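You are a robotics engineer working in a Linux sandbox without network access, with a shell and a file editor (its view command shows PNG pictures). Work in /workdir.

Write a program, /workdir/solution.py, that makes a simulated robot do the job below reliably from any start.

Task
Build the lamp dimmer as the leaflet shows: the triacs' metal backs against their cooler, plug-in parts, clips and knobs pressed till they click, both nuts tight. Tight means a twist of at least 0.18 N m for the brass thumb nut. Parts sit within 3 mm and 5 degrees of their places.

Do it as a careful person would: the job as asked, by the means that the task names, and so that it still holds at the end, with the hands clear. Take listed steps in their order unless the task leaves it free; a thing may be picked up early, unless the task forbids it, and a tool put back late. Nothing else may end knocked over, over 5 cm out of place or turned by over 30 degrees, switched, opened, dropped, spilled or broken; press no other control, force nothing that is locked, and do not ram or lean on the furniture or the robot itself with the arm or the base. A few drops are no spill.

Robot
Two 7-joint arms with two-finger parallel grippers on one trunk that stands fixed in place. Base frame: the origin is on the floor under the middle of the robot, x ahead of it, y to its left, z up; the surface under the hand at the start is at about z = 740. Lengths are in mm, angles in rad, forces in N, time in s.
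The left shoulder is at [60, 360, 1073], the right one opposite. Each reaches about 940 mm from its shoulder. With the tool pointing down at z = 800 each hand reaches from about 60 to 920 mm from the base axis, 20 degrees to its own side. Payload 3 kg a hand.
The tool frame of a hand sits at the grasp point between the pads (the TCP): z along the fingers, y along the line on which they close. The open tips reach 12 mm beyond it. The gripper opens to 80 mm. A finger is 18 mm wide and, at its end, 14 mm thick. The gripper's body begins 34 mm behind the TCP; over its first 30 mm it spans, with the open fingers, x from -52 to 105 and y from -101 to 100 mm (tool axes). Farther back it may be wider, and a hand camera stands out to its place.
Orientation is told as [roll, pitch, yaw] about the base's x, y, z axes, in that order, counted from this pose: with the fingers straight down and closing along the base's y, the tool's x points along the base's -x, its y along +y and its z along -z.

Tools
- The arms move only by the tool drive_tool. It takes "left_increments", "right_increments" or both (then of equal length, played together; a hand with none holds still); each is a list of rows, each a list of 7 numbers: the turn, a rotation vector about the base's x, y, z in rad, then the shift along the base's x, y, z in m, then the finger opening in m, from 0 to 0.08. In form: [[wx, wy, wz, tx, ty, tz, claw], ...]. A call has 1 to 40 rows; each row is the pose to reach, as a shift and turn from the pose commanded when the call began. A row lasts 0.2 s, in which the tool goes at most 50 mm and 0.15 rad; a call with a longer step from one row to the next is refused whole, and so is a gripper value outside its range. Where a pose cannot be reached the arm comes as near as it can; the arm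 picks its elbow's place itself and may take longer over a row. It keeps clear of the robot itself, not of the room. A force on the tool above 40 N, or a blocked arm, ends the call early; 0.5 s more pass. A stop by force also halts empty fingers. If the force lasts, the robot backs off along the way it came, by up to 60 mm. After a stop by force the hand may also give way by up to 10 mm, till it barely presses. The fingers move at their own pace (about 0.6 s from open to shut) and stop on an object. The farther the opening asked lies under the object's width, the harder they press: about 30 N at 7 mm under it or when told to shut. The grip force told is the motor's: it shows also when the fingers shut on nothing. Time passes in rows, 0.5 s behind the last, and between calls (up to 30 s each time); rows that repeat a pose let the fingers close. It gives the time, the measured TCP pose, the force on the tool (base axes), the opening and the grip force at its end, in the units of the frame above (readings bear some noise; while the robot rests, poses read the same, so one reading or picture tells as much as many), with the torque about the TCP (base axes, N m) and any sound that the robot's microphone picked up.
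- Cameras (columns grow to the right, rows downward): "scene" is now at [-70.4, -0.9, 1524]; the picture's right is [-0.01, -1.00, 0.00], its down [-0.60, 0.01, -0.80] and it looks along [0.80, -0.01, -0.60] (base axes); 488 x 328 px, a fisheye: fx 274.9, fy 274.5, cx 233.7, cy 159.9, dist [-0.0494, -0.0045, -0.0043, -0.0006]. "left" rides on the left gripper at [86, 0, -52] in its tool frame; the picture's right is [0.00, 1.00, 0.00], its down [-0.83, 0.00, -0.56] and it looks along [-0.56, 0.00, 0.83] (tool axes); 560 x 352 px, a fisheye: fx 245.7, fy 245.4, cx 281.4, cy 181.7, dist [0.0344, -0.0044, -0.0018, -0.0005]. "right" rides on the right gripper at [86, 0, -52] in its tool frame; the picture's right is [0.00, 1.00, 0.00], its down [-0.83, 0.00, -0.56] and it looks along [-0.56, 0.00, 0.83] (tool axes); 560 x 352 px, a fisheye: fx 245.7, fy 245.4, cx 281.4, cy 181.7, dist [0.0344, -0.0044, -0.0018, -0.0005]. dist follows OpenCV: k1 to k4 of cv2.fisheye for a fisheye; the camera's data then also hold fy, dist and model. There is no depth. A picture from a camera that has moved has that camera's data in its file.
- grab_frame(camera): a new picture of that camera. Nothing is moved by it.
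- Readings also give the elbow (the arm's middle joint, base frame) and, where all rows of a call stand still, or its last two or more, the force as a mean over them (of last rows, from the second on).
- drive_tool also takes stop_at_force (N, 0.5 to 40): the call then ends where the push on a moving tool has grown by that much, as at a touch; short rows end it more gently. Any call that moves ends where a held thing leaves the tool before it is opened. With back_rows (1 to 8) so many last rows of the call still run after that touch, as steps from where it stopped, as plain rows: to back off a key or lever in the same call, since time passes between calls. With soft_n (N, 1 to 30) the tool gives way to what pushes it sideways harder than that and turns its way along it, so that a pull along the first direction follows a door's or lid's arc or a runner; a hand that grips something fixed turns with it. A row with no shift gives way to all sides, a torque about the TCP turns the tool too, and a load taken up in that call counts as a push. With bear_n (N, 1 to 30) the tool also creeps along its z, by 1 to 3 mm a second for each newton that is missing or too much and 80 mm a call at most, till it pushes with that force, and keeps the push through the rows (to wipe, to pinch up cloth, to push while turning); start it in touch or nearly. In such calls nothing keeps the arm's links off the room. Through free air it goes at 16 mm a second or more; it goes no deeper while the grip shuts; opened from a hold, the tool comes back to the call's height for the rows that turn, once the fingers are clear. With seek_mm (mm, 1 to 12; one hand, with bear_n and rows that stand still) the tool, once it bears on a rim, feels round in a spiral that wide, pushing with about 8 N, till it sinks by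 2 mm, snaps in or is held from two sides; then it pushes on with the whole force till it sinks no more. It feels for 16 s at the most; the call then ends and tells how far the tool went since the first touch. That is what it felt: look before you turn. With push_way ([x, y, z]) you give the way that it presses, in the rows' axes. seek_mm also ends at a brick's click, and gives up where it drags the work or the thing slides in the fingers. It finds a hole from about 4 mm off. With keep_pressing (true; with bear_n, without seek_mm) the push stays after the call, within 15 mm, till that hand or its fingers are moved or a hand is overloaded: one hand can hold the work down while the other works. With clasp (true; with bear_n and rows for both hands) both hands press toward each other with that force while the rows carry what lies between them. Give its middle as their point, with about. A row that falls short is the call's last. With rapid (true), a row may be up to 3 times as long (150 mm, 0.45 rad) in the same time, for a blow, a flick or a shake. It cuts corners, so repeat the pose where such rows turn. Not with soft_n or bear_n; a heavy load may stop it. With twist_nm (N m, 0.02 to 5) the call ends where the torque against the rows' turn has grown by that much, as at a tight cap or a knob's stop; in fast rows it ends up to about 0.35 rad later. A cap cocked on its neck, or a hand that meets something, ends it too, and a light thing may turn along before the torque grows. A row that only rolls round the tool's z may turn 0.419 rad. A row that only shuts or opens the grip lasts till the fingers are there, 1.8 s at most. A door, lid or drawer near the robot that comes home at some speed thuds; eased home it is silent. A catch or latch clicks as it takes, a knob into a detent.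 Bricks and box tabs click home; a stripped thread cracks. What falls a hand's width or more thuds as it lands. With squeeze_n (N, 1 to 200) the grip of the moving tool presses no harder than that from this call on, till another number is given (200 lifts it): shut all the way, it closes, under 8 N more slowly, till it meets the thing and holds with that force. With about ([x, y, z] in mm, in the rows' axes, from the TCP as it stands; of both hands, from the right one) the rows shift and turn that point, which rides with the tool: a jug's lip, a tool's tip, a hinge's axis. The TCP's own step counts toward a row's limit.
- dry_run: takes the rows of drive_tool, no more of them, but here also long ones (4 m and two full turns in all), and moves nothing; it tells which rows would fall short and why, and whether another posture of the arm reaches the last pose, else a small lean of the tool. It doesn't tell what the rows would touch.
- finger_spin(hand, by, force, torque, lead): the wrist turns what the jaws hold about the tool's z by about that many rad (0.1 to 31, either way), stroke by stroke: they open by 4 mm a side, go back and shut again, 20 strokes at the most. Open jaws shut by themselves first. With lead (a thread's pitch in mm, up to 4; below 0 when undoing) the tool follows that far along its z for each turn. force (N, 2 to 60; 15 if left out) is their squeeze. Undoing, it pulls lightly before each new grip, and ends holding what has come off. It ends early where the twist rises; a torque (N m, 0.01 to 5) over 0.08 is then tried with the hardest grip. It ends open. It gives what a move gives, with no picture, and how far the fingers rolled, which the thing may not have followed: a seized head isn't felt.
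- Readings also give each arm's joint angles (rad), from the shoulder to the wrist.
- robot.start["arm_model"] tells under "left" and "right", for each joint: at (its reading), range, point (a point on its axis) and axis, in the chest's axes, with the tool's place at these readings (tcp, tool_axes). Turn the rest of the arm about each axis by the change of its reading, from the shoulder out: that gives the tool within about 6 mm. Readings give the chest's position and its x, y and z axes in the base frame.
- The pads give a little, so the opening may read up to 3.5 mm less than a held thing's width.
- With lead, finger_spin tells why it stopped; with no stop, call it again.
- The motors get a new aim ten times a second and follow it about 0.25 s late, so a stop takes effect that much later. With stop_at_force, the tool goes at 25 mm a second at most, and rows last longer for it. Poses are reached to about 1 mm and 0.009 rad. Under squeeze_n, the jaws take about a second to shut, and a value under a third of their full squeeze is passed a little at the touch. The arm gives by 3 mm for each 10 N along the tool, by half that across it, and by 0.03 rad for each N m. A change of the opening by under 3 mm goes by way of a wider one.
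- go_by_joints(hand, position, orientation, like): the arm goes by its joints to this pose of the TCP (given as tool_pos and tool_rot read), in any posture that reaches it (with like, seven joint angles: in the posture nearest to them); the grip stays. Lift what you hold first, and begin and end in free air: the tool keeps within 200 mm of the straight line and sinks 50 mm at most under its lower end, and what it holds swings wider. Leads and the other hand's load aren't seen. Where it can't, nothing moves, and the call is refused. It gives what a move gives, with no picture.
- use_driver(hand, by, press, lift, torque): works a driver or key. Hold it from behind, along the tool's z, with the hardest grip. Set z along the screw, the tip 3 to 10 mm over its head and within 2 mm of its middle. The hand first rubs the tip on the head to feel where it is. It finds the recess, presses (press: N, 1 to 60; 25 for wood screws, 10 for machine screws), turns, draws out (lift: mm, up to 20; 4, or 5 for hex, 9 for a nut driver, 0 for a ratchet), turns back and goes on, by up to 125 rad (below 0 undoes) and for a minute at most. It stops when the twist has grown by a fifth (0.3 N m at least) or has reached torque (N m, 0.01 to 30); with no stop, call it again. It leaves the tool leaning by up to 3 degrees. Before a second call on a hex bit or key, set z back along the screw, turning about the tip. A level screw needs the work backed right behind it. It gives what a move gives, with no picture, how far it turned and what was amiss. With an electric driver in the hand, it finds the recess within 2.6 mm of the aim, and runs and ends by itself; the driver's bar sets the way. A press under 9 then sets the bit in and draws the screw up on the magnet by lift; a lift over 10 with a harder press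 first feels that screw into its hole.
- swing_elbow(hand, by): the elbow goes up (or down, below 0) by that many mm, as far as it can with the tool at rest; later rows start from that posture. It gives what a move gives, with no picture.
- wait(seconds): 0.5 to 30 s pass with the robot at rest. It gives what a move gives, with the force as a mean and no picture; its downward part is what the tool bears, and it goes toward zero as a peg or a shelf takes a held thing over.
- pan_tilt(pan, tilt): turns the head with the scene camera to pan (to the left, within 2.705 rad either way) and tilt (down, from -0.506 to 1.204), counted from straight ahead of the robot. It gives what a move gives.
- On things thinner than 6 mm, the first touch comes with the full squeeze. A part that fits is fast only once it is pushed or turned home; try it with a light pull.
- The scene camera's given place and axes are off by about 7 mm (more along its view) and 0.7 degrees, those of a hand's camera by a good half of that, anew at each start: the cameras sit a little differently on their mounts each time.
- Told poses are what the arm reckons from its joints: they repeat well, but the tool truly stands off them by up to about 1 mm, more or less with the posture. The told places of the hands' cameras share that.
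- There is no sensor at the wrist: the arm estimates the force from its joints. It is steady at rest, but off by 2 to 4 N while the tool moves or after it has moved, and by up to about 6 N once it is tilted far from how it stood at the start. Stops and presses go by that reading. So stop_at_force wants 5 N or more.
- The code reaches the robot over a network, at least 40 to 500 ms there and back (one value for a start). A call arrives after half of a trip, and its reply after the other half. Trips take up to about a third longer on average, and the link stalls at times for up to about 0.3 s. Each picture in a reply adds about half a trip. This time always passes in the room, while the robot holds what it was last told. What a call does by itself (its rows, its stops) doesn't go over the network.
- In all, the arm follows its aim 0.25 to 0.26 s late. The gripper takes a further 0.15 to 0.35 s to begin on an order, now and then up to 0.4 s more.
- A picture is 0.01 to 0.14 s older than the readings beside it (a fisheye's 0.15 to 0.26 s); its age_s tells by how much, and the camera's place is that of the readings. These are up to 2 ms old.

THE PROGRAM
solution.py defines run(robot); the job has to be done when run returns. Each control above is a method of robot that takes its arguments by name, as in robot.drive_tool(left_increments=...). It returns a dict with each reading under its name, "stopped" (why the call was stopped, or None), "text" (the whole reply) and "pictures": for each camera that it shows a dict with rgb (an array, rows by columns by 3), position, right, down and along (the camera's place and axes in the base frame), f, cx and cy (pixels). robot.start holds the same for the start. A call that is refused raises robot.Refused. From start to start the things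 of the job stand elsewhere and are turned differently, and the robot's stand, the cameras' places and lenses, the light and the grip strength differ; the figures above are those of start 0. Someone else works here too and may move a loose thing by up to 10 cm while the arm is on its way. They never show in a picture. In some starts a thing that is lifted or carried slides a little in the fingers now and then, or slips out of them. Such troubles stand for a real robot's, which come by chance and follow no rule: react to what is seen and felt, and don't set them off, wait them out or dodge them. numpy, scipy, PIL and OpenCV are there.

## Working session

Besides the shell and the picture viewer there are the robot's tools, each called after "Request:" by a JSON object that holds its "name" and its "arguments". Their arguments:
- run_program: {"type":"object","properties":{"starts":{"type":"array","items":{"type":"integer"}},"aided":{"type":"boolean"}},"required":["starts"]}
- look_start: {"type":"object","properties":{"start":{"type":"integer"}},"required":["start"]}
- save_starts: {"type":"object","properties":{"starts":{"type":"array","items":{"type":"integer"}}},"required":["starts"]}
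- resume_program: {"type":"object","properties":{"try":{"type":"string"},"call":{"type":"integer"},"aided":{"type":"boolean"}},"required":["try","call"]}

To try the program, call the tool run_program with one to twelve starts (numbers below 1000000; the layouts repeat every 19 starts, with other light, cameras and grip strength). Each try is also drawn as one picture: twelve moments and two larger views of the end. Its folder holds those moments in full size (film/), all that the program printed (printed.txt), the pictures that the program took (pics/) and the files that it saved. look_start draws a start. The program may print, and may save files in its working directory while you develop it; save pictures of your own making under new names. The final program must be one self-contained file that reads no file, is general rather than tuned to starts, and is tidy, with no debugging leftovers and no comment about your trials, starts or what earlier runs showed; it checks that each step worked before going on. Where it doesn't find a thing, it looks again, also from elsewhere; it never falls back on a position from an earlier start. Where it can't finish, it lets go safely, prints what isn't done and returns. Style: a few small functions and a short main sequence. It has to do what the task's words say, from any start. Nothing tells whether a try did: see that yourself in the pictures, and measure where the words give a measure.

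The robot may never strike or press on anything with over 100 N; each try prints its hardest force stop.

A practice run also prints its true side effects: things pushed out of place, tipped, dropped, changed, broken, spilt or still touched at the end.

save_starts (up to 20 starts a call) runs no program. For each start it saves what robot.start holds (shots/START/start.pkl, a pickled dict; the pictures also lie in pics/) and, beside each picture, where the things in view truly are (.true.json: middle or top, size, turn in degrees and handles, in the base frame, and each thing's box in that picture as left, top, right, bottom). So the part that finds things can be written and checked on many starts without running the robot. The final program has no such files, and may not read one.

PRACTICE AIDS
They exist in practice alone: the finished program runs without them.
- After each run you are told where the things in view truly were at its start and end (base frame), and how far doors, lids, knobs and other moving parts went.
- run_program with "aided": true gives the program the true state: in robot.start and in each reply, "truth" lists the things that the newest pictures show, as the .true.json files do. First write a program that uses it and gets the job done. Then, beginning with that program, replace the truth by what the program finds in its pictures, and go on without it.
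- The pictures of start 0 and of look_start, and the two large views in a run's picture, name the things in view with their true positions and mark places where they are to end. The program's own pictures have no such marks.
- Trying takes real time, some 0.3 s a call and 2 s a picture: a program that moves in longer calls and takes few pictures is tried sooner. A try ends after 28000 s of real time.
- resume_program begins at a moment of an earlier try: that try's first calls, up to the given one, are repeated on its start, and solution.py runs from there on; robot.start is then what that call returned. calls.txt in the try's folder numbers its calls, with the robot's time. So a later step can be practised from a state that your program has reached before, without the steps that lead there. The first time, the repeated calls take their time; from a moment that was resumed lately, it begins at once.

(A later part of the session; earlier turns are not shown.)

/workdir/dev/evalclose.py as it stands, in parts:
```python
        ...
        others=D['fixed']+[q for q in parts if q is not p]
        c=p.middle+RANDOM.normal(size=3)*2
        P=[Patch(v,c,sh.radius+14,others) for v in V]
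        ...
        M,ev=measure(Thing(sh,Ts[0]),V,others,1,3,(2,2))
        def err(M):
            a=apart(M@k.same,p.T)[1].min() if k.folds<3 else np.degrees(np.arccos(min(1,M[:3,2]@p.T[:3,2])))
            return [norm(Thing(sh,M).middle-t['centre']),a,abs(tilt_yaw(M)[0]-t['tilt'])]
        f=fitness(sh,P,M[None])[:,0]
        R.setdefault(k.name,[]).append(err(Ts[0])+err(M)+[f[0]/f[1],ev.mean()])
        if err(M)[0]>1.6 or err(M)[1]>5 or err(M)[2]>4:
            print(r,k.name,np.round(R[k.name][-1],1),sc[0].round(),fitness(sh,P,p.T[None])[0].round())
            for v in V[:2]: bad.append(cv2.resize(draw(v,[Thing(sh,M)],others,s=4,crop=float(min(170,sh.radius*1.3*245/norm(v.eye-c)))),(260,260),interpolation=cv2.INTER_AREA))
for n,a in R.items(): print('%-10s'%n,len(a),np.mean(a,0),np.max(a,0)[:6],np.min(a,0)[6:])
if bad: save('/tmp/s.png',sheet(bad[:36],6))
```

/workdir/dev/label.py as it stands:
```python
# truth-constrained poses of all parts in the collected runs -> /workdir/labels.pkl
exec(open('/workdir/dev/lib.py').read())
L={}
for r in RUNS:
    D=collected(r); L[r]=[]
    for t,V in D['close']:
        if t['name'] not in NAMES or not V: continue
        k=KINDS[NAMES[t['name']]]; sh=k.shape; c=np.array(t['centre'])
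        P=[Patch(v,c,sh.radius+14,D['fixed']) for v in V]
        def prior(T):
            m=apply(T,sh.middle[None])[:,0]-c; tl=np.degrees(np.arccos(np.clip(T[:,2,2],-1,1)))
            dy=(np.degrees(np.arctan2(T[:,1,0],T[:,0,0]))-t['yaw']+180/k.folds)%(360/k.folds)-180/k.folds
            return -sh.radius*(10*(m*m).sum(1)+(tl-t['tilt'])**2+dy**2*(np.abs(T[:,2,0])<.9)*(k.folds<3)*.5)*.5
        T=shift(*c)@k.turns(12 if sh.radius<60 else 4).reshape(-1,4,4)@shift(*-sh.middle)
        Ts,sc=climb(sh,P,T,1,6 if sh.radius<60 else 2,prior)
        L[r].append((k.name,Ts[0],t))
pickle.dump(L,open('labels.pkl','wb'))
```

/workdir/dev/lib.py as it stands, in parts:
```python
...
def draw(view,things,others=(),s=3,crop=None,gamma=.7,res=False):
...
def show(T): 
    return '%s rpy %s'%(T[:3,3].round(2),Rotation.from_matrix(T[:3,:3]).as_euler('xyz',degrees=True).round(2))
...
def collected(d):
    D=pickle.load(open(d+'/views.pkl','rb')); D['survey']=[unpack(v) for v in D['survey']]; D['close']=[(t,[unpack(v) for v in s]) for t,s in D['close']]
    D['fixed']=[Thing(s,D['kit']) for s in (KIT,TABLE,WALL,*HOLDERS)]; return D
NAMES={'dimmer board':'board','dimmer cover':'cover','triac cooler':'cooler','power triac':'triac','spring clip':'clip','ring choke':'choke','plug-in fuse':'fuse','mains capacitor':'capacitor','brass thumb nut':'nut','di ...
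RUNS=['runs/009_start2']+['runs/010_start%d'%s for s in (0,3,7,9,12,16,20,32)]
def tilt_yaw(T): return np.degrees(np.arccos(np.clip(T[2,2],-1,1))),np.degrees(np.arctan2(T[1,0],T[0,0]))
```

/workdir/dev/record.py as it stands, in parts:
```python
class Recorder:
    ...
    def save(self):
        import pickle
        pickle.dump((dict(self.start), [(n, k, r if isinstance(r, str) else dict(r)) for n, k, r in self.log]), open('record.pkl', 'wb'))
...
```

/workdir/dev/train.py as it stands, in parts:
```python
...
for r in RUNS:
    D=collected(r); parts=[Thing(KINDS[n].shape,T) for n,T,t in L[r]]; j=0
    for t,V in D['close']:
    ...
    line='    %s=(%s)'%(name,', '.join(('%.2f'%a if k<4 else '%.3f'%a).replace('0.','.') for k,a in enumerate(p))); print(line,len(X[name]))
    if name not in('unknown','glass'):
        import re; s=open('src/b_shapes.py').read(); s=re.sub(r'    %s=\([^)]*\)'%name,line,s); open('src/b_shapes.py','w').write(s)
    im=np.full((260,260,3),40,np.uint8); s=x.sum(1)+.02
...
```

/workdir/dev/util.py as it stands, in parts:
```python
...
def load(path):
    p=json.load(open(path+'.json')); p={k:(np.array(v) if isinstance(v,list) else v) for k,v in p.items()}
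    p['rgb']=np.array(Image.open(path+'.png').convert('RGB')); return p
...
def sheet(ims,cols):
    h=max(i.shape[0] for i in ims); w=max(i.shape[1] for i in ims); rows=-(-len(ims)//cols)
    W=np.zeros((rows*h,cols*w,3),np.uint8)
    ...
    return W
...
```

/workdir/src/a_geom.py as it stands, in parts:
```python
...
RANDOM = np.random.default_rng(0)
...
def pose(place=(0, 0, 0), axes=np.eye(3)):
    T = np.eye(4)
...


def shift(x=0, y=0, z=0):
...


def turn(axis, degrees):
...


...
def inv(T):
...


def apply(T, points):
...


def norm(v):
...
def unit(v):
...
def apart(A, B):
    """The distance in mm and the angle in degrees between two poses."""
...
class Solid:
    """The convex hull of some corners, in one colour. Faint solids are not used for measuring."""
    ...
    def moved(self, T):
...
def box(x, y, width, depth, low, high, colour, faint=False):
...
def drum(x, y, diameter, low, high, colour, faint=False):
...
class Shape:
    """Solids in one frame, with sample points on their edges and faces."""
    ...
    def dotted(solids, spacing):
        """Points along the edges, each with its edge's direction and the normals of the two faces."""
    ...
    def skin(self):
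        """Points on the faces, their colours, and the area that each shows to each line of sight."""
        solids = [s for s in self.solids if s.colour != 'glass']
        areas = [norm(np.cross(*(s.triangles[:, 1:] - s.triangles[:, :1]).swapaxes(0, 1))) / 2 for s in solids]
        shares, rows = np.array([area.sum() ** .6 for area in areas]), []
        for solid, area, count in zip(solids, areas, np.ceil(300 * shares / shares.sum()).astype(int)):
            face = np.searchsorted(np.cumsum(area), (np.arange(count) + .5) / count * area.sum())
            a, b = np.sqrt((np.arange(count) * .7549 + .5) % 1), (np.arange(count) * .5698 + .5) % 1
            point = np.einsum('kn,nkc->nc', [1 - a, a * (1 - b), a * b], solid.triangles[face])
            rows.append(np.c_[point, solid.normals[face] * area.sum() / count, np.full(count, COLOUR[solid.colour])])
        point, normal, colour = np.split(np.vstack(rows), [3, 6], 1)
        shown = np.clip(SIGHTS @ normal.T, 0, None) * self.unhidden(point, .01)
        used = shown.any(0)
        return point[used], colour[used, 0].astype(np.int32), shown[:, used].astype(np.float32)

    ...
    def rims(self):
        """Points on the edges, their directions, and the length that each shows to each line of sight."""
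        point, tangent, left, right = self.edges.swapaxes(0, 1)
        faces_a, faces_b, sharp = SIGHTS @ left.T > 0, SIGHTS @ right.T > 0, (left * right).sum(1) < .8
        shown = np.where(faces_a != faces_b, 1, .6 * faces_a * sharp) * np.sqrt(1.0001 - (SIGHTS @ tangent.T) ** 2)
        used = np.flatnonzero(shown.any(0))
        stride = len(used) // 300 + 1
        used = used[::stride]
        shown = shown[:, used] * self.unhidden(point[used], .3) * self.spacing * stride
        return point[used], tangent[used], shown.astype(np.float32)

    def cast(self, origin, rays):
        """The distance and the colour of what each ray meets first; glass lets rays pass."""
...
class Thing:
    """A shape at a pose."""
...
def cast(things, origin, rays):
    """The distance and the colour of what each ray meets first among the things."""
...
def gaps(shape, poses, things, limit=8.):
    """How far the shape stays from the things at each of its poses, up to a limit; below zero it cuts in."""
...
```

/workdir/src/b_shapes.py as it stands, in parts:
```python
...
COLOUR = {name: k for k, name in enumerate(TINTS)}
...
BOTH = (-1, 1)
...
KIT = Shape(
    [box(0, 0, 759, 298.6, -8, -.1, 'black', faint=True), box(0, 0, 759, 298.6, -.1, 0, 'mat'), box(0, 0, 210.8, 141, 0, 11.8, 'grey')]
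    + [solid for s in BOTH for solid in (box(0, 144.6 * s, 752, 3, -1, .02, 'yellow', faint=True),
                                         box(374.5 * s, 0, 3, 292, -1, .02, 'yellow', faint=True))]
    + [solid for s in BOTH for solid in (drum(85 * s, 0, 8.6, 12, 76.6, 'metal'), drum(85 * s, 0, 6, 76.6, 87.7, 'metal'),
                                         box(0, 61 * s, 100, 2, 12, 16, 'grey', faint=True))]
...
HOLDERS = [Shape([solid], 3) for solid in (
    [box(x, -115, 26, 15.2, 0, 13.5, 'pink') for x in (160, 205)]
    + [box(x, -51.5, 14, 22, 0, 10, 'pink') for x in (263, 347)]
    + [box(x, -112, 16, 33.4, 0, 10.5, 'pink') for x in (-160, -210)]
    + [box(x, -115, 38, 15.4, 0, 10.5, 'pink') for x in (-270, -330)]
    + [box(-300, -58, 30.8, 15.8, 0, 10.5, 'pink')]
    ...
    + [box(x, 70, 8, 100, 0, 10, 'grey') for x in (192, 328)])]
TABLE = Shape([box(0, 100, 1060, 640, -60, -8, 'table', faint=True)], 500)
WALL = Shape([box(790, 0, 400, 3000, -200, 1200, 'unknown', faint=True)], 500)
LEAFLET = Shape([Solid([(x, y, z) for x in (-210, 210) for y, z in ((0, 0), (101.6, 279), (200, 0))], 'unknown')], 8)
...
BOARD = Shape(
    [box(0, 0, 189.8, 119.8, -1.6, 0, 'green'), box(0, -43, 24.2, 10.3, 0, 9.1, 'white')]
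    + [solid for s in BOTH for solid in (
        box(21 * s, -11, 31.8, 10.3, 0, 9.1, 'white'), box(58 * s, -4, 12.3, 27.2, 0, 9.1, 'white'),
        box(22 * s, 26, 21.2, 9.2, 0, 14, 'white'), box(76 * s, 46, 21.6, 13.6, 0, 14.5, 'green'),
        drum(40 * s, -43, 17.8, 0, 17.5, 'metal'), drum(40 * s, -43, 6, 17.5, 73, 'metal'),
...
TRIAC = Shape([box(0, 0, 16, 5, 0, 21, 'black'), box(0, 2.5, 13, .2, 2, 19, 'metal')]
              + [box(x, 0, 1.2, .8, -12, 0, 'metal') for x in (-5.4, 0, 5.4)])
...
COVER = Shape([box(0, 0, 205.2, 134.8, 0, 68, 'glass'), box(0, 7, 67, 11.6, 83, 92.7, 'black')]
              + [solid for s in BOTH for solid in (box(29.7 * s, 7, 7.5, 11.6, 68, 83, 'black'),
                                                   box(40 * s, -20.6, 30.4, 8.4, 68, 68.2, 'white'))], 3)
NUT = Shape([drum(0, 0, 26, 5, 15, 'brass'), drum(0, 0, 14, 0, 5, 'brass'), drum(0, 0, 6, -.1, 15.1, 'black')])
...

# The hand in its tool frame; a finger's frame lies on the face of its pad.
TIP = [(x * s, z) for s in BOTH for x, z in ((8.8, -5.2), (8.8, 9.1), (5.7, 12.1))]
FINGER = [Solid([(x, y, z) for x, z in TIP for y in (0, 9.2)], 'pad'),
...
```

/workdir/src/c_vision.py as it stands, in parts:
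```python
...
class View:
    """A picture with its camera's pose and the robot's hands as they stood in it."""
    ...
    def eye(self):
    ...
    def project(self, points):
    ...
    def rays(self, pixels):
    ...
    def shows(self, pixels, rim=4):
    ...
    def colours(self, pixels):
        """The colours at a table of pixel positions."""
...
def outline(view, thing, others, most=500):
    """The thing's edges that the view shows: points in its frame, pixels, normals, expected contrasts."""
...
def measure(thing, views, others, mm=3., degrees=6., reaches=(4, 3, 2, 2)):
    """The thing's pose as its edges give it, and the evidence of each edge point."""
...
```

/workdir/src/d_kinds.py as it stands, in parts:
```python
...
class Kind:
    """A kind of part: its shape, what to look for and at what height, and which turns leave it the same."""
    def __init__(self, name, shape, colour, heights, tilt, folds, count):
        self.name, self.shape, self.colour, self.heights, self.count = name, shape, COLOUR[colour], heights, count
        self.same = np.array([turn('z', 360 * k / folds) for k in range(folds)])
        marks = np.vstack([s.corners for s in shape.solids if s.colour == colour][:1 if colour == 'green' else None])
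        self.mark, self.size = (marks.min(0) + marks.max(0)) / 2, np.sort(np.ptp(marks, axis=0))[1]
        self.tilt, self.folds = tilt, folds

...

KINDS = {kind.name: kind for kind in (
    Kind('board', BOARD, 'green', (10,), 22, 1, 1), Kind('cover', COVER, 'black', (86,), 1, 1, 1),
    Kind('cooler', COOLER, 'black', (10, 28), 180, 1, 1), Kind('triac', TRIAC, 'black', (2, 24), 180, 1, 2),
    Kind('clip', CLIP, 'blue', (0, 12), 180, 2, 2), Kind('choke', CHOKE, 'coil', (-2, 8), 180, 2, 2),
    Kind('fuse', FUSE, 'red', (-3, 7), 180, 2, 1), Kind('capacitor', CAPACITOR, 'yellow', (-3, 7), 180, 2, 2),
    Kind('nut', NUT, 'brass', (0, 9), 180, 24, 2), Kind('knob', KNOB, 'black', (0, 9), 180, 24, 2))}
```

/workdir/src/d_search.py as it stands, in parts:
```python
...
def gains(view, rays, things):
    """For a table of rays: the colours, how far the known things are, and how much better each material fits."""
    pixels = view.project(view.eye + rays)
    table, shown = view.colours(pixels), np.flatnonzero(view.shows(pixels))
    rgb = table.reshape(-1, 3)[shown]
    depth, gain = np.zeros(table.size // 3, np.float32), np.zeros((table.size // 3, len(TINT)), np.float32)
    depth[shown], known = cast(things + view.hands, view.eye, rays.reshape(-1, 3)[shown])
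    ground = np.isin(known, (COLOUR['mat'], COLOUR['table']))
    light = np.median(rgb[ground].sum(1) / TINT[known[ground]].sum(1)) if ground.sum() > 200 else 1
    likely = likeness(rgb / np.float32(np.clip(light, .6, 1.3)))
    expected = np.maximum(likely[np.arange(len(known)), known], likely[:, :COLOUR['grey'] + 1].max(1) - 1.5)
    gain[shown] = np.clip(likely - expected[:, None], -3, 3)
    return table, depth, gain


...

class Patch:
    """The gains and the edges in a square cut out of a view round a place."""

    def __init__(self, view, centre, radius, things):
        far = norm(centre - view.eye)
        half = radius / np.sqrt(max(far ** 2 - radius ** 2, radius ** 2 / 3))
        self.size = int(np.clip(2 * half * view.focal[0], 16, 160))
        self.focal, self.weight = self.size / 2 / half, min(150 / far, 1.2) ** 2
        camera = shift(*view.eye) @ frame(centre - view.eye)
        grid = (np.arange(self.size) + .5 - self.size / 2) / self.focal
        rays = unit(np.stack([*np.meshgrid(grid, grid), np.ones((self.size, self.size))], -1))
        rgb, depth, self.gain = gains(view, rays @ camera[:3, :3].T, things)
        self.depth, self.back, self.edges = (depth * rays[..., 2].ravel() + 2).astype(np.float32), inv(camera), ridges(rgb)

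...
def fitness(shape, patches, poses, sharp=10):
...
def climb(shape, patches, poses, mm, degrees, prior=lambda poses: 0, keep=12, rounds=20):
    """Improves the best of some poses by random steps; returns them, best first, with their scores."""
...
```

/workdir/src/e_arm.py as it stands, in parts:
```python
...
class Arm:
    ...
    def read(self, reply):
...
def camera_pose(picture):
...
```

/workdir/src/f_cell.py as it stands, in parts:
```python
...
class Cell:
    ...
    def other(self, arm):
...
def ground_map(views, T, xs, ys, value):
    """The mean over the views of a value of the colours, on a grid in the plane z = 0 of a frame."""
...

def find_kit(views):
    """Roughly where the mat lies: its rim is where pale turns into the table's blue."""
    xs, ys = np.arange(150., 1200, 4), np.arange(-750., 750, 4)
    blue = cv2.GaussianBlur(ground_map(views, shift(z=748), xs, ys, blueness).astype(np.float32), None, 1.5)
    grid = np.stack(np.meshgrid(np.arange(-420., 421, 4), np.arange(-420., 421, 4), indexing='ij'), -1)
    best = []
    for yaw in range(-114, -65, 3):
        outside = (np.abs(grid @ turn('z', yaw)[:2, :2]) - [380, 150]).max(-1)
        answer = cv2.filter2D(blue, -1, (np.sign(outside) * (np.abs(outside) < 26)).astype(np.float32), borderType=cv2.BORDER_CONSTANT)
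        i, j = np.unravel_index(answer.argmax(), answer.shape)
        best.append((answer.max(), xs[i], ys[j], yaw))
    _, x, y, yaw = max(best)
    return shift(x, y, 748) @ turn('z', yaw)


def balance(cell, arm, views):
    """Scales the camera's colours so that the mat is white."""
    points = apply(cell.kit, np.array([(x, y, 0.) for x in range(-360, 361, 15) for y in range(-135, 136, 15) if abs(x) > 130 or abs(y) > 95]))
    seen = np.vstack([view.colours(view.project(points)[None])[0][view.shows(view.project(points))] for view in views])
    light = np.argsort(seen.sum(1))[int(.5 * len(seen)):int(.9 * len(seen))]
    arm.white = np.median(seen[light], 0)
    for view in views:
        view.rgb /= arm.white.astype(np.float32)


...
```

```bash
cd /workdir; export OMP_NUM_THREADS=1 OPENBLAS_NUM_THREADS=1
python3 - <<'E'
p='src/b_shapes.py'; s=open(p).read()
a=s.index('TRIAC ='); b=s.index('COVER =')
s=s[:a]+'''TRIAC = Shape([box(0, 0, 15.6, 4.6, 0, 20.9, 'black'), box(0, 2.3, 13.3, .2, .3, 20.6, 'metal')]
              + [box(x, 0, 1.2, .8, -12, 0, 'metal') for x in (-5.4, 0, 5.4)])
COOLER = Shape(
    [box(0, -10.5, 91.5, 2.7, 14.6, 35, 'black')]
    + [box(x * s, 1.5, 1.5, 21, 14.6, 31, 'black') for x in (3, 9, 34) for s in BOTH]
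    + [solid for s in BOTH for solid in (box(41.9 * s, 1.5, 7.7, 21, 0, 31, 'black'), drum(42 * s, 2, 3.6, -7.5, 0, 'metal'))], 2)
CLIP = Shape([box(0, 0, 13.5, 5.3, 15.3, 25, 'blue'), box(0, 0, 14, 11.7, 13.8, 15.3, 'blue')]
             + [Solid([(x, y * s, z) for x in (-7, 7) for y, z in ((4.4, 14.3), (5.9, 14.3), (5.5, 0), (7, 0))], 'blue') for s in BOTH])
CHOKE = Shape([box(0, 0, 14.9, 27.7, 0, 3.2, 'black')]
              + [drum(0, 0, d, -x, x, colour).moved(shift(z=16.1) @ turn('y', 90)) for d, x, colour in ((24, 5, 'coil'), (10.7, 5.1, 'unknown'))]
              + [box(0, 9 * s, 1.6, 1.6, -7.8, 0, 'metal') for s in BOTH])
CAPACITOR = Shape([box(0, 0, 25.8, 9.7, 0, 18.6, 'yellow')] + [box(11.25 * s, 0, 1.6, 1.6, -7.8, 0, 'metal') for s in BOTH])
FUSE = Shape([box(0, 0, 23.4, 9.6, 0, 17.6, 'red')] + [box(7.5 * s, 0, 1.6, 1.6, -7.8, 0, 'metal') for s in BOTH])
'''+s[b:]
a=s.index('NUT ='); b=s.index('\n# The hand in its')
s=s[:a]+'''NUT = Shape([drum(0, 0, 25.6, 5.5, 15, 'brass'), drum(0, 0, 14, 0, 5.5, 'brass'), drum(0, 0, 6.7, -.1, 15.1, 'black')])
KNOB = Shape([drum(0, 0, 22.4, 0, 16.5, 'black'), drum(0, 0, 17.2, 16.5, 16.9, 'white')])
'''+s[b:]
open(p,'w').write(s)
E
cat >> src/d_kinds.py <<'E'


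class Ground:
    """The heights of the fixed things, to tell how well a pose rests on them."""

    def __init__(self, kit):
        grid = np.stack([*np.meshgrid(np.arange(-600., 600, 2), np.arange(-300., 500, 2), indexing='ij')], -1).reshape(-1, 2)
        things = [Thing(shape, np.eye(4)) for shape in (KIT, *HOLDERS)]
        depth = cast(things, np.c_[grid + 1, np.full(len(grid), 200.)], np.tile([0., 0, -1], (len(grid), 1)))[0]
        height = np.maximum(200 - depth, -8).reshape(600, 400)
        self.low, self.high, self.back = cv2.erode(height, np.ones((4, 4))), cv2.dilate(height, np.ones((5, 5))), inv(kit)

    def prior(self, shape):
        """A cost for poses that sink into the ground or hang over it; pins may stick in foam."""
        points = shape.wire[::len(shape.wire) // 120 + 1]

        def cost(poses):
            x, y, z = np.moveaxis(apply(self.back @ poses, points), -1, 0)
            cell = np.clip(x / 2 + 300, 0, 599).astype(int), np.clip(y / 2 + 150, 0, 399).astype(int)
            sunk = (np.minimum(self.low[cell], np.where(points[:, 2] < -1.7, 0, 99)) - z).max(1)
            hung = (z - self.high[cell]).min(1)
            return -shape.radius * (np.clip(sunk - .7, 0, 20) * 3 + np.clip(hung - 1.2, 0, 4) * 1.5)
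        return cost


CUBE = np.array([pose(axes=axes) for axes in Rotation.create_group('O').as_matrix()])


def distinct(kind, poses, count):
    """The first few of the poses that differ from each other."""
    kept = []
    for T in poses:
        if len(kept) < count and all(apart(T @ kind.same, other)[1].min() > 12 for other in kept):
            kept.append(T)
    return kept


def settle(kind, poses, patches, views, things, prior):
    """Lays the best of some poses exactly on the edges; returns the poses and their scores, best first."""
    reaches = (6, 4, 3, 2, 2) if kind.shape.radius > 40 else (3, 2, 2)
    poses = np.array([measure(Thing(kind.shape, T), views, things, 1.5, 4, reaches)[0] for T in distinct(kind, poses, 3)])
    score = fitness(kind.shape, patches, poses)[0] + prior(poses)
    return poses[np.argsort(-score)], np.sort(score)[::-1]


def discover(kind, place, views, things, ground, effort=1):
    """The best poses of a part whose coloured body lies near a place, in any turn, and their scores."""
    shape, prior = kind.shape, ground.prior(kind.shape)
    large = shape.radius > 60
    patches = [Patch(view, place, norm(shape.corners - kind.mark).max() + 12, things) for view in views]
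    turns = kind.turns(8 if large else 20).reshape(-1, 4, 4) @ shift(*-kind.mark)
    poses, score = climb(shape, patches, shift(*place) @ turns, 8 if shape.radius > 40 else 4, 4 if large else 12, prior, 8, 12)
    for _ in range(effort):
        flips = shift(*kind.mark) @ (np.array([turn('z', 0), turn('z', 180)]) if large else CUBE) @ shift(*-kind.mark)
        starts = [poses, poses[0] @ flips, poses[0] @ flips, shift(*apply(poses[0], kind.mark[None])[0]) @ turns]
        poses, score = climb(shape, patches, np.vstack(starts), 2, 3 if large else 9, prior, 14, 20)
    return settle(kind, poses, patches, views, things, prior) if effort else (poses, score)
E
python3 - <<'E'
p='/workdir/dev/evalclose.py'; s=open(p).read()
a=s.index("        c=p.middle+RANDOM"); b=s.index("        def err(M)")
s=s[:a]+'''        c=apply(p.T,k.mark[None])[0]+RANDOM.normal(size=3)*2.5
        Ts,sc=discover(k,c,V,others,G); M=Ts[0]
        P=[Patch(v,p.middle,sh.radius+14,others) for v in V]
        ev=measure(Thing(sh,M),V,others,.01,.01,(2,))[1]
'''+s[b:]
s=s.replace("D=collected(r);","D=collected(r); G=Ground(D['kit']);").replace("err(Ts[0])+err(M)+[","err(M)+[(sc[0]-sc[min(1,len(sc)-1)])/sc[0],").replace("[:6],np.min(a,0)[6:]","[:3],np.min(a,0)[3:]").replace("err(M)[0]>1.6","err(M)[0]>2.1")
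open(p,'w').write(s)
E
python3 dev/label.py; python3 dev/train.py >/dev/null;  time python3 dev/evalclose.py
```

```text
runs/009_start2 cover [2.4 0.4 0.6 5.3 0.9 0.6] 321.0 [648.]
runs/010_start0 fuse [0.3 5.7 5.1 0.1 2.6 0.6] 1256.0 [1200.]
runs/010_start3 fuse [  7.6 178.7   2.3   0.    2.4   0.5] 1151.0 [1190.]
runs/010_start9 choke [0.7 6.  1.6 0.  2.  0.6] 1375.0 [1336.]
runs/010_start12 capacitor [  8.2 179.    0.7   0.    2.9   0.6] 1204.0 [1170.]
nut        18 [0.83 0.94 0.8  0.   3.07 0.63] [1.84 2.11 1.73] [0.   2.77 0.55]
board      9 [0.83 1.45 0.18 0.   2.24 0.66] [1.84 2.92 0.41] [0.   1.95 0.57]
cooler     8 [0.83 0.88 0.24 0.   2.02 0.55] [1.6  1.61 0.52] [0.   1.75 0.43]
triac      9 [0.91 1.23 0.72 0.41 1.59 0.69] [1.99 2.65 1.43] [0.   0.78 0.56]
clip       18 [0.73 1.54 0.85 0.   2.53 0.52] [1.44 3.25 1.7 ] [0.   1.75 0.43]
choke      18 [0.56 2.09 1.66 0.05 2.3  0.58] [1.05 6.05 2.66] [0.   1.84 0.45]
capacitor  18 [ 1.15 11.15  0.67  0.11  3.1   0.66] [  8.24 179.01   1.71] [0.03 2.29 0.55]
knob       18 [1.   0.94 0.68 0.   1.99 0.79] [1.7  1.77 1.69] [0.   1.38 0.71]
cover      9 [1.37 0.8  1.07 3.6  0.85 0.53] [2.4  1.63 1.64] [-16.37  -0.09   0.48]
fuse       9 [ 1.23 22.44  1.83  0.11  2.61  0.64] [  7.6  178.7    5.12] [0.02 2.15 0.46]
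real	0m40.802s
user	0m40.530s
sys	0m0.271s
```

```bash
cd /workdir; export OMP_NUM_THREADS=1 OPENBLAS_NUM_THREADS=1
python3 - <<'E'
p='src/b_shapes.py'; s=open(p).read()
s=s.replace("    metal=(","    pin=(.6, .6, .6, .8, 0, .3, 0, 0, .2),\n    metal=(")
for n in ("-12, 0, 'metal')","-7.5, 0, 'metal')","-7.8, 0, 'metal')"): s=s.replace(n,n.replace('metal','pin'))
open(p,'w').write(s)
p='src/a_geom.py'; s=open(p).read()
s=s.replace("        point, tangent, left, right = self.edges.swapaxes(0, 1)\n        faces_a, faces_b, sharp","        solids = [s for s in self.solids if s.colour != 'glass']\n        point, tangent, left, right = self.dotted(solids, self.spacing).swapaxes(0, 1)\n        faces_a, faces_b, sharp")
s=s.replace("area.sum() ** .6 for area in areas]), []","area.sum() ** .5 for area in areas]), []")
open(p,'w').write(s)
p='src/d_search.py'; s=open(p).read()
s=s.replace('''class Patch:''','''def thin_lines(rgb, width):
    """A gain for pins, which may have any colour: how far each pixel stands out from those round it."""
    tone = np.clip(np.log(cv2.GaussianBlur(np.maximum(rgb, 0), None, .7) + .15) * 90 + 180, 0, 255).astype(np.uint8)
    apart_by = norm(tone - cv2.medianBlur(tone, int(width * 1.6) * 2 + 3).astype(np.float32))
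    return (np.clip(apart_by, 4, 20).ravel() - 8) * .8


class Patch:''')
s=s.replace("        self.depth, self.back, self.edges =","        self.gain[:, COLOUR['pin']] = thin_lines(rgb, 1.6 * self.focal / far)\n        self.depth, self.back, self.edges =")
s=s.replace("likely[:, :COLOUR['grey'] + 1]","likely[:, :COLOUR['grey'] + 1]")
open(p,'w').write(s)
p='dev/train.py'; s=open(p).read(); s=s.replace("('unknown','glass')","('unknown','glass','pin')"); open(p,'w').write(s)
p='dev/evalclose.py'; s=open(p).read(); s=s.replace("(sc[0]-sc[min(1,len(sc)-1)])/sc[0]","sc[0]-sc[1] if len(sc)>1 else 999"); open(p,'w').write(s)
E
time python3 dev/evalclose.py; NV=1 python3 dev/evalclose.py | tail -10
```

```text
runs/009_start2 cover [   2.4    0.2    0.5 1245.     0.7    0.6] -110.0 [400.]
runs/010_start9 choke [  0.7   5.9   1.6 478.9   2.2   0.6] 1562.0 [1647.]
runs/010_start16 choke [  1.2   5.3   1.2 301.7   2.    0.5] 1514.0 [1441.]
runs/010_start32 triac [16.1 89.3 80.8  5.8  0.5  0.2] 234.0 [140.]
nut        18 [  0.82   0.93   0.71 855.62   3.02   0.63] [1.84 2.27 1.8 ] [6.36 2.66 0.55]
board      9 [  0.84   1.45   0.18 999.     2.21   0.66] [1.85 2.91 0.42] [999.     2.02   0.57]
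cooler     8 [  0.84   0.94   0.18 639.23   2.11   0.55] [1.6  1.61 0.45] [5.   1.86 0.44]
triac      9 [  2.57  11.33   9.77 309.85   1.67   0.65] [16.08 89.32 80.79] [5.76 0.52 0.23]
clip       18 [  0.75   1.61   0.97 946.76   2.54   0.52] [1.44 3.27 3.18] [58.74  1.86  0.43]
choke      18 [  0.57   2.21   1.67 931.37   2.57   0.58] [1.2  5.9  2.71] [301.7    2.02   0.46]
capacitor  18 [  0.73   1.23   0.66 431.95   3.38   0.67] [1.47 2.74 1.76] [23.    2.5   0.55]
knob       18 [  1.01   0.92   0.74 946.66   1.9    0.79] [1.69 1.87 1.69] [56.85  1.15  0.71]
cover      9 [  1.29   0.67   1.18 956.44   0.65   0.53] [2.44 1.61 1.66] [344.58  -0.03   0.47]
fuse       9 [  0.46   2.44   1.16 364.36   2.89   0.66] [1.07 4.02 3.31] [66.39  2.39  0.58]
nut        18 [  1.68   4.2    3.7  433.89   3.22   0.67] [ 3.87 23.47 21.19] [52.97  2.61  0.5 ]
board      9 [  1.05   1.56   0.25 999.     2.24   0.7 ] [1.71 3.01 0.61] [999.     1.77   0.53]
cooler     8 [   3.45    9.91    7.96 1066.49    2.31    0.52] [15.78 61.3  60.52] [53.52  1.92  0.25]
triac      9 [  7.8   83.06  57.71 101.95   2.24   0.66] [ 16.78 179.61 175.21] [11.76  1.12  0.34]
clip       18 [  2.04   8.46   7.22 277.02   2.69   0.54] [ 4.97 94.27 82.26] [16.99  1.8   0.28]
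choke      18 [  1.56   3.8    2.57 575.32   2.79   0.61] [ 5.93 20.69 14.51] [53.52  2.27  0.5 ]
capacitor  18 [  2.59  36.79   8.4  191.78   3.47   0.69] [  8.94 179.82  76.71] [5.97 2.69 0.47]
knob       18 [  0.91   1.76   1.56 690.44   1.87   0.82] [1.85 8.8  8.88] [17.69  1.46  0.75]
cover      9 [  1.14   1.02   1.42 826.23   0.66   0.56] [1.59 1.54 2.15] [195.86  -0.36   0.49]
fuse       9 [  1.85  23.59   1.67 177.25   3.58   0.8 ] [  4.52 178.92   4.77] [1.48 2.38 0.65]
real	0m39.543s
user	0m39.278s
sys	0m0.268s
```

```bash
cd /workdir; export OMP_NUM_THREADS=1 OPENBLAS_NUM_THREADS=1
cat > /tmp/a.py <<'E'
exec(open('/workdir/dev/lib.py').read())
ims=[]
for r in RUNS:
    D=collected(r); st,log=pickle.load(open(r+'/record.pkl','rb'))
    xs,ys=np.arange(-700.,700,3),np.arange(-300.,500,3)
    p=st['pictures']['scene']; V=[View(p,camera_pose(p),[],np.ones(3))]
    pts=apply(D['kit']@shift(z=-8),np.stack([*np.meshgrid(xs,ys[::-1]),np.zeros((len(ys),len(xs)))],-1))
    a=V[0].colours(V[0].project(pts)); a=a/np.percentile(a,97)
    tot=0;n=1e-3
    for v in D['survey']:
        px=v.project(pts); ok=v.shows(px)&np.isinf(cast(v.hands,v.eye,unit(pts-v.eye).reshape(-1,3))[0]).reshape(px.shape[:2]); w=ok/norm(pts-v.eye)**4*1e9
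        tot=tot+v.colours(px)*w[...,None]; n=n+w[...,None]
    ims+=[(255*np.clip(a,0,1)**.7).astype(np.uint8),(255*np.clip(tot/n*.7,0,1)**.7).astype(np.uint8)]
save('/tmp/s.png',sheet(ims,4))
E
python3 /tmp/a.py
```

```text
(no output)
```

View /tmp/s.png

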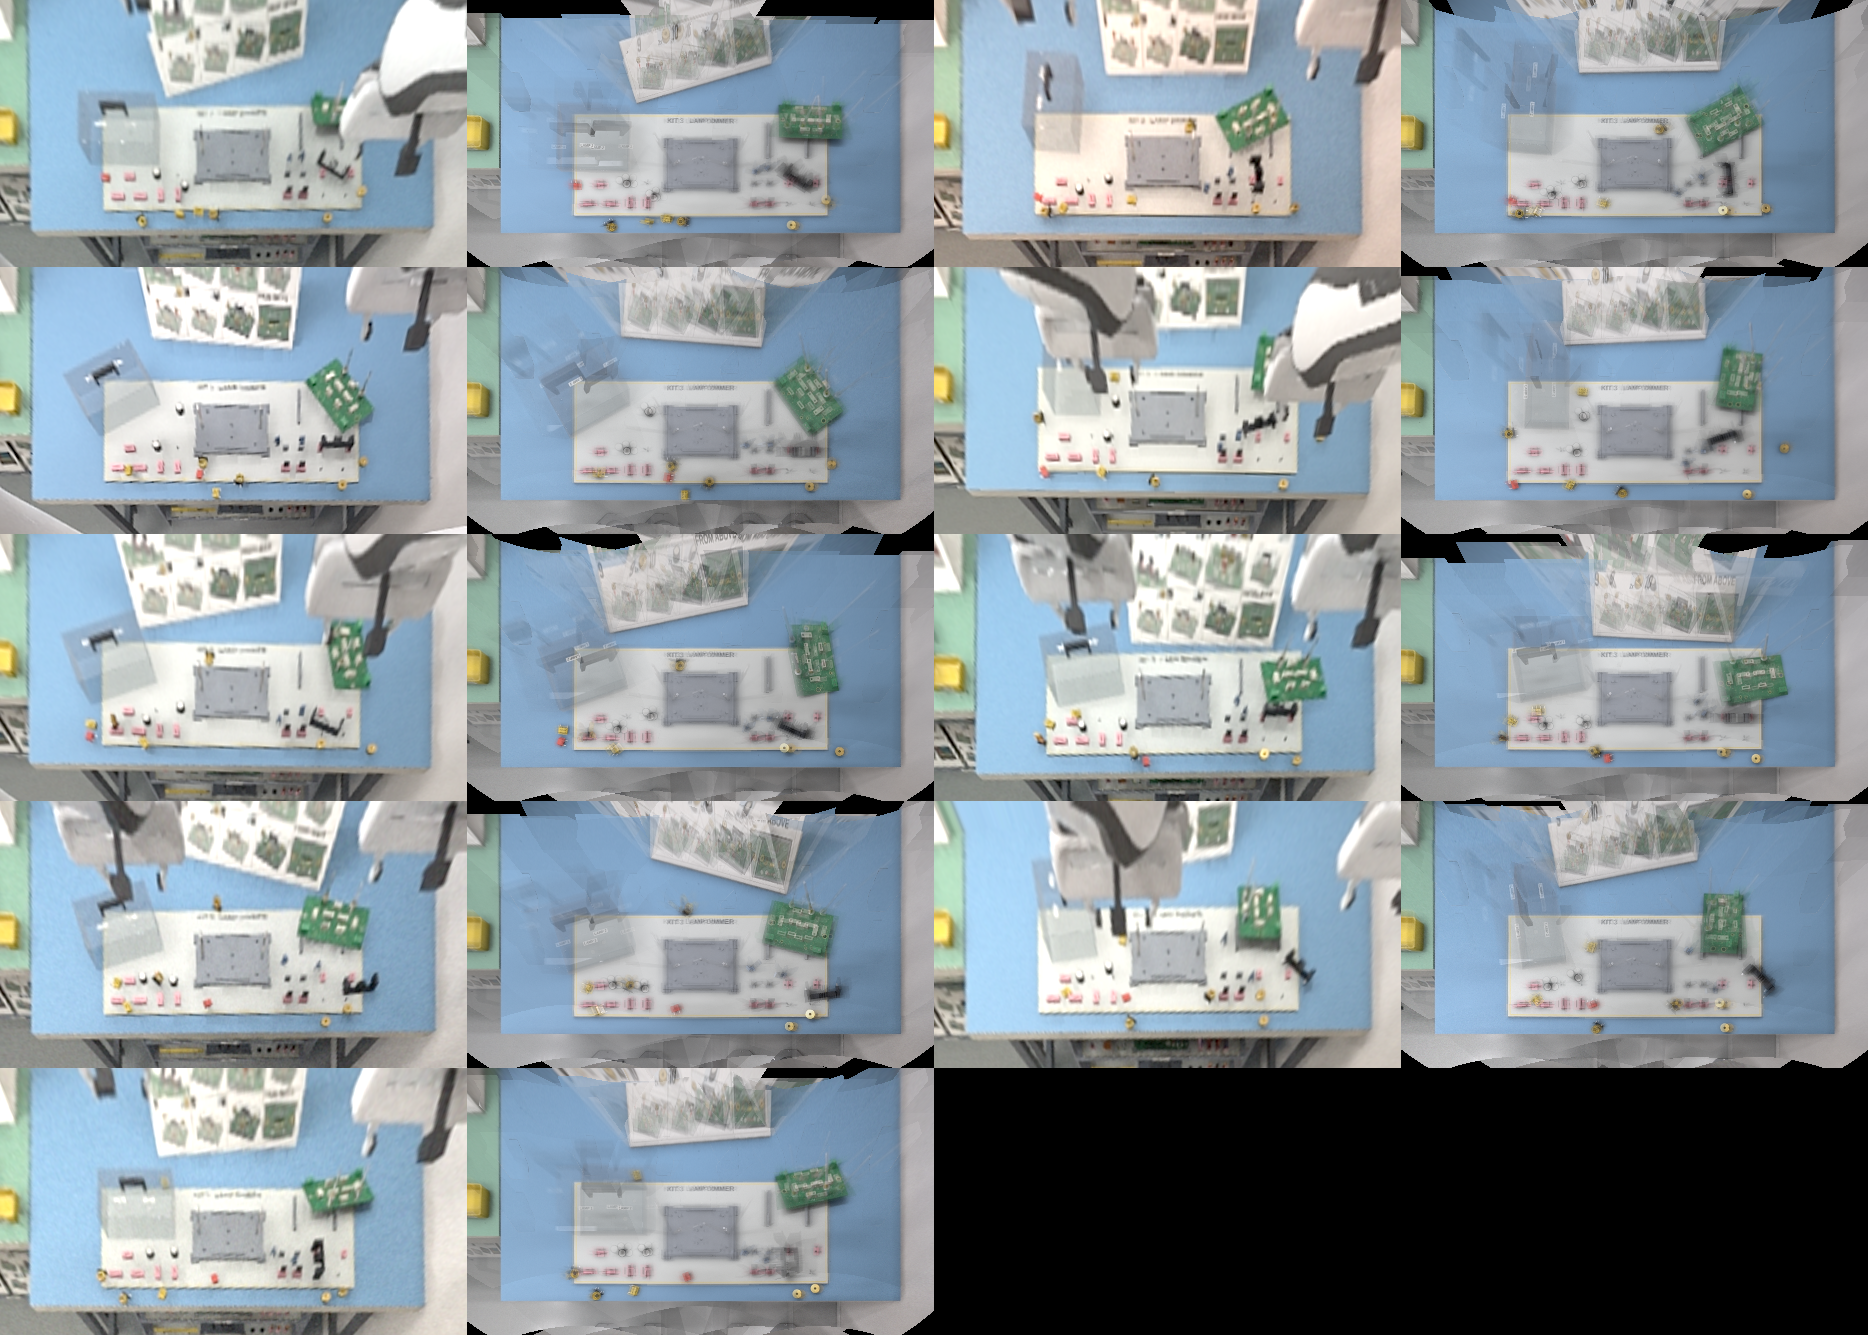

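```bash
cd /workdir; export OMP_NUM_THREADS=1 OPENBLAS_NUM_THREADS=1
python3 - <<'E'
p='src/b_shapes.py'; s=open(p).read()
s=s.replace("box(0, 100, 1060, 640, -60, -8, 'table'","box(0, 180, 1200, 760, -60, -8, 'table'").replace("box(790, 0, 400,","box(810, 0, 400,")
open(p,'w').write(s)
p='src/d_kinds.py'; s=open(p).read()
a=s.index('KINDS = '); b=s.index('class Ground')
s=s[:a]+'''KINDS = {kind.name: kind for kind in (
    Kind('board', BOARD, 'green', (8,), 22, 1, 1), Kind('cover', COVER, 'black', (86,), 1, 1, 1),
    Kind('cooler', COOLER, 'black', (8, 26), 180, 1, 1), Kind('triac', TRIAC, 'black', (-2, 26), 180, 1, 2),
    Kind('clip', CLIP, 'blue', (-2, 8), 180, 2, 2), Kind('choke', CHOKE, 'coil', (-2, 8, 17), 180, 2, 2),
    Kind('fuse', FUSE, 'red', (-2, 8, 17), 180, 2, 1), Kind('capacitor', CAPACITOR, 'yellow', (-2, 8, 17), 180, 2, 2),
    Kind('nut', NUT, 'brass', (-2, 8), 180, 24, 2), Kind('knob', KNOB, 'black', (-2, 8), 180, 24, 2))}


class Part(Thing):
    """A part of the dimmer; seat is its pose in the board's frame once it is built in."""

    def __init__(self, kind, T):
        super().__init__(kind.shape, T)
        self.kind, self.seat = kind, None

    @property
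    def mark(self):
        return apply(self.T, self.kind.mark[None])[0]


'''+s[b:]
s=s.replace("np.ones((5, 5))), inv(kit)","np.ones((5, 5))), inv(kit)\n        self.kit = kit")
s+='''

def warm_places(kinds, views, things, kit):
    """Places where the kinds' colours show in all views and nothing known explains them."""
    xs, ys = np.arange(-560., 560, 3), np.arange(-205., 290, 3)
    planes = {z: apply(kit, np.stack([*np.meshgrid(xs, ys, indexing='ij'), np.full((len(xs), len(ys)), z)], -1))
              for kind in kinds for z in kind.heights}
    heat, weights = {(kind, z): 0 for kind in kinds for z in kind.heights}, dict.fromkeys(planes, .05)
    for view in views:
        grid = np.stack(np.meshgrid(*(np.arange(0., size, 2) for size in view.rgb.shape[1::-1])), -1)
        _, depth, gain = gains(view, view.rays(grid), things)
        for z, points in planes.items():
            where, far = (view.project(points) / 2).astype(np.float32), norm(points - view.eye)
            weight = (cv2.remap(depth.reshape(grid.shape[:2]), where, None, cv2.INTER_NEAREST) > far - 25) * (250 / far) ** 3
            weights[z] = weights[z] + weight
            for kind in (kind for kind in kinds if z in kind.heights):
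                heat[kind, z] += weight * cv2.remap(gain[:, kind.colour].reshape(grid.shape[:2]), where, None, cv2.INTER_LINEAR)
    for kind in kinds:
        maps = np.array([cv2.GaussianBlur(np.maximum(heat[kind, z] / weights[z], -1), None, kind.size / 12) for z in kind.heights])
        top, reach = maps.max(0), 2 * int(kind.size / 5) + 3
        peaks = np.argwhere((top == cv2.dilate(top, np.ones((reach, reach)))) & (top > .1))
        for i, j in sorted(peaks, key=lambda peak: -top[tuple(peak)])[:2 * kind.count + 3]:
            yield kind, planes[kind.heights[maps[:, i, j].argmax()]][i, j]


def best_views(views, place, things, count):
    """The nearest views in which nothing known hides a place."""
    def hidden(view):
        return cast(things + view.hands, view.eye, unit(place - view.eye)[None])[0][0] < norm(place - view.eye) - 15
    return sorted((view for view in views if view.shows(view.project(place), 15) and not hidden(view)),
                  key=lambda view: norm(place - view.eye))[:count]


def spot(wanted, views, things, ground):
    """Finds parts of the wanted kinds, which are listed once for each part, among the known things."""
    guesses, found, wanted = [], [], list(wanted)
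    for kind, place in warm_places(list(dict.fromkeys(wanted)), views, things, ground.kit):
        near = best_views(views, place, things, 4)
        if near:
            poses, score = discover(kind, place, near, things, ground, 0)
            guesses.append((score[0], Part(kind, poses[0])))
    for score, part in sorted(guesses, key=lambda guess: -guess[0]):
        if part.kind in wanted and score > part.kind.least and not overlaps(part, found):
            near = best_views(views, part.mark, things, 5)
            poses, scores = discover(part.kind, part.mark, near, things + found, ground)
            part.T, part.score = poses[0], (score, scores[0])
            wanted.remove(part.kind)
            found.append(part)
    return found


def overlaps(part, others):
    solid = [other for other in others if other.shape is not COVER]
    return any(norm(part.mark - other.mark) < 12 for other in solid) or gaps(part.shape, part.T[None], solid)[0] < -3.5
'''
s=s.replace("self.tilt, self.folds = tilt, folds","self.tilt, self.folds, self.least = tilt, folds, 0")
open(p,'w').write(s)
p='src/f_cell.py'; s=open(p).read()
a=s.index('def find_kit'); b=s.index('def balance')
s=s[:a]+'''def find_pale(views, T, xs, ys, yaws, outside):
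    """The pose, in a plane, at which pale turns into the table's blue along an outline.

    outside(points) tells how far points lie outside of the outline."""
    blue = cv2.GaussianBlur(ground_map(views, T, xs, ys, blueness).astype(np.float32), None, 1.5)
    grid = np.stack(np.meshgrid(np.arange(-420., 421, 4), np.arange(-420., 421, 4), indexing='ij'), -1)
    best = []
    for yaw in yaws:
        far = outside(grid @ turn('z', yaw)[:2, :2])
        rim = np.sign(far) * (np.abs(far) < 26)
        answer = cv2.filter2D(blue - blue.mean(), -1, rim.astype(np.float32), borderType=cv2.BORDER_CONSTANT)
        i, j = np.unravel_index(answer.argmax(), answer.shape)
        best.append((answer.max(), xs[i], ys[j], yaw))
    _, x, y, yaw = max(best)
    return T @ shift(x, y) @ turn('z', yaw)


def find_kit(views):
    return find_pale(views, shift(z=748), np.arange(150., 1200, 4), np.arange(-750., 750, 4), range(-114, -65, 3),
                     lambda p: (np.abs(p) - [380, 150]).max(-1))


def find_leaflet(views, kit):
    return find_pale(views, kit @ shift(z=-8), np.arange(-500., 500, 4), np.arange(156., 480, 4), range(-30, 31, 2),
                     lambda p: np.maximum(np.abs(p[..., 0]) - 210, -p[..., 1]) + 99 * (p[..., 1] > 50))


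'''+s[b:]
open(p,'w').write(s)
E
cat > dev/evalspot.py <<'E'
exec(open('/workdir/dev/lib.py').read())
L=pickle.load(open('labels.pkl','rb')); ims=[]
for r in RUNS:
    D=collected(r); G=Ground(D['kit']); V=D['survey']; t0=time.time()
    lf=find_leaflet(V,D['kit']); things=D['fixed']+[Thing(LEAFLET,lf)]; found=[]
    for names in (('board','cover','cooler'),('triac','clip','choke','fuse','capacitor','nut','knob')):
        found+=spot([KINDS[n] for n in names for _ in range(KINDS[n].count)],V,things+found,G)
    o=[]
    for p in found:
        d,t=min(((norm(p.middle-t['centre']),t) for t in D['truth'] if NAMES.get(t['name'])==p.kind.name),key=lambda x:x[0])
        o.append('%s %d/%d%s'%(p.kind.name[:4],*p.score,' !!%.0fmm %.0fdeg'%(d,tilt_yaw(p.T)[0]-t['tilt']) if d>3 or abs(tilt_yaw(p.T)[0]-t['tilt'])>10 else ''))
    print(r[5:],len(found),'%.0fs'%(time.time()-t0),show(inv(D['kit'])@lf),', '.join(o),flush=True)
    ims.append(draw(V[2],[things[-1]]+found,s=1)); ims.append(draw(V[8],[things[-1]]+found,s=1))
save('/tmp/s.png',sheet(ims[:12],3))
E
python3 dev/evalspot.py
```

```text
009_start2 12 8s [  8. 244.  -8.] rpy [ 0.  0. 16.] cool 4722/4574, chok 1871/1804, capa 1709/1594, chok 1669/1753, nut 1640/1640, nut 1502/1463, fuse 1380/1234, capa 861/760, clip 450/374, clip 443/483, tria 182/96 !!213mm 77deg, tria 174/-16 !!437mm 93deg
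010_start0 14 7s [ 60. 276.  -8.] rpy [0. 0. 2.] boar 6189/24745, cool 4264/4203, cove 1785/1626, capa 1961/1932, chok 1665/1786, chok 1600/1674, nut 1554/1619, nut 1512/1734, capa 1410/1373, fuse 1194/912, knob 924/951, clip 650/686, clip 597/675, tria 259/94 !!495mm 94deg
010_start3 15 9s [-64. 272.  -8.] rpy [ 0.  0. -6.] boar 12925/30823, cool 3607/3935, cove 390/1336, capa 2034/1834, chok 1914/1876, chok 1815/1831, nut 1623/1596, nut 1595/1621, capa 1501/1436, fuse 1485/1387, knob 523/634, clip 522/494, clip 487/487, tria 285/137 !!241mm 80deg, tria 101/49 !!151mm 91deg
010_start7 15 8s [-12. 268.  -8.] rpy [0. 0. 2.] boar 6326/18591, cool 3780/4061, cove 2071/1835, chok 2161/2016, nut 1753/1755, capa 1726/1601, capa 1516/1541, chok 1509/1632, nut 1459/1512, fuse 1412/1399, knob 871/795, clip 625/623, clip 517/468, tria 251/175 !!206mm 98deg, tria 207/136 !!214mm 103deg
010_start9 14 10s [-68. 240.  -8.] rpy [ 0.  0. 12.] boar 5890/448 !!52mm 4deg, cool 5677/5803, cove 832/1121, capa 1757/1784, chok 1611/1688, nut 1488/1519, nut 1487/1477, capa 1450/1555, fuse 1213/1193, chok 1033/1347, clip 641/640, clip 622/701, tria 499/-8 !!266mm 98deg, tria 21/17 !!495mm 120deg
010_start12 14 10s [104. 184.  -8.] rpy [ 0.  0. -2.] boar 16669/35221, cool 2820/3592, cove 220/263, chok 1950/1861, capa 1740/1498 !!9mm 4deg, nut 1553/1832, fuse 1511/1450, capa 1506/1405, chok 1478/1463, nut 1397/1462, clip 650/547, clip 496/517, tria 410/60 !!555mm 92deg, tria 248/147 !!273mm 124deg
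010_start16 16 10s [ 48. 268.  -8.] rpy [  0.   0. -16.] boar 16758/30349, cool 5372/5649, cove 917/1018, capa 1767/1712, chok 1518/1524, fuse 1515/1476, chok 1489/1379, nut 1346/1556, nut 1337/1462, capa 1317/1311, knob 685/622, clip 664/662, clip 538/591, tria 347/14 !!342mm 160deg, tria 143/94 !!244mm 95deg, knob 69/108 !!565mm 79deg
010_start20 16 11s [-28. 272.  -8.] rpy [ 0.  0. 10.] boar 8276/17593, cool 4792/5995, cove 1701/864, chok 2155/2187, chok 1960/1981, nut 1848/1818, capa 1715/1571, capa 1602/1550, nut 1381/1549, fuse 1374/1249, knob 781/886, clip 702/715, clip 569/493, tria 186/25 !!278mm 105deg, knob 180/460 !!409mm 21deg, tria 179/172 !!213mm 92deg
010_start32 14 9s [  0. 272.  -8.] rpy [0. 0. 4.] cool 2765/3092, cove 348/911, chok 2064/2111, capa 1852/1711, nut 1784/1814, nut 1631/1638, fuse 1568/1486, chok 1492/1490, capa 738/666 !!4mm 0deg, clip 596/490, clip 478/530, tria 206/72 !!471mm 96deg, tria 169/148 !!216mm 77deg, knob 102/-51 !!568mm 61deg
```

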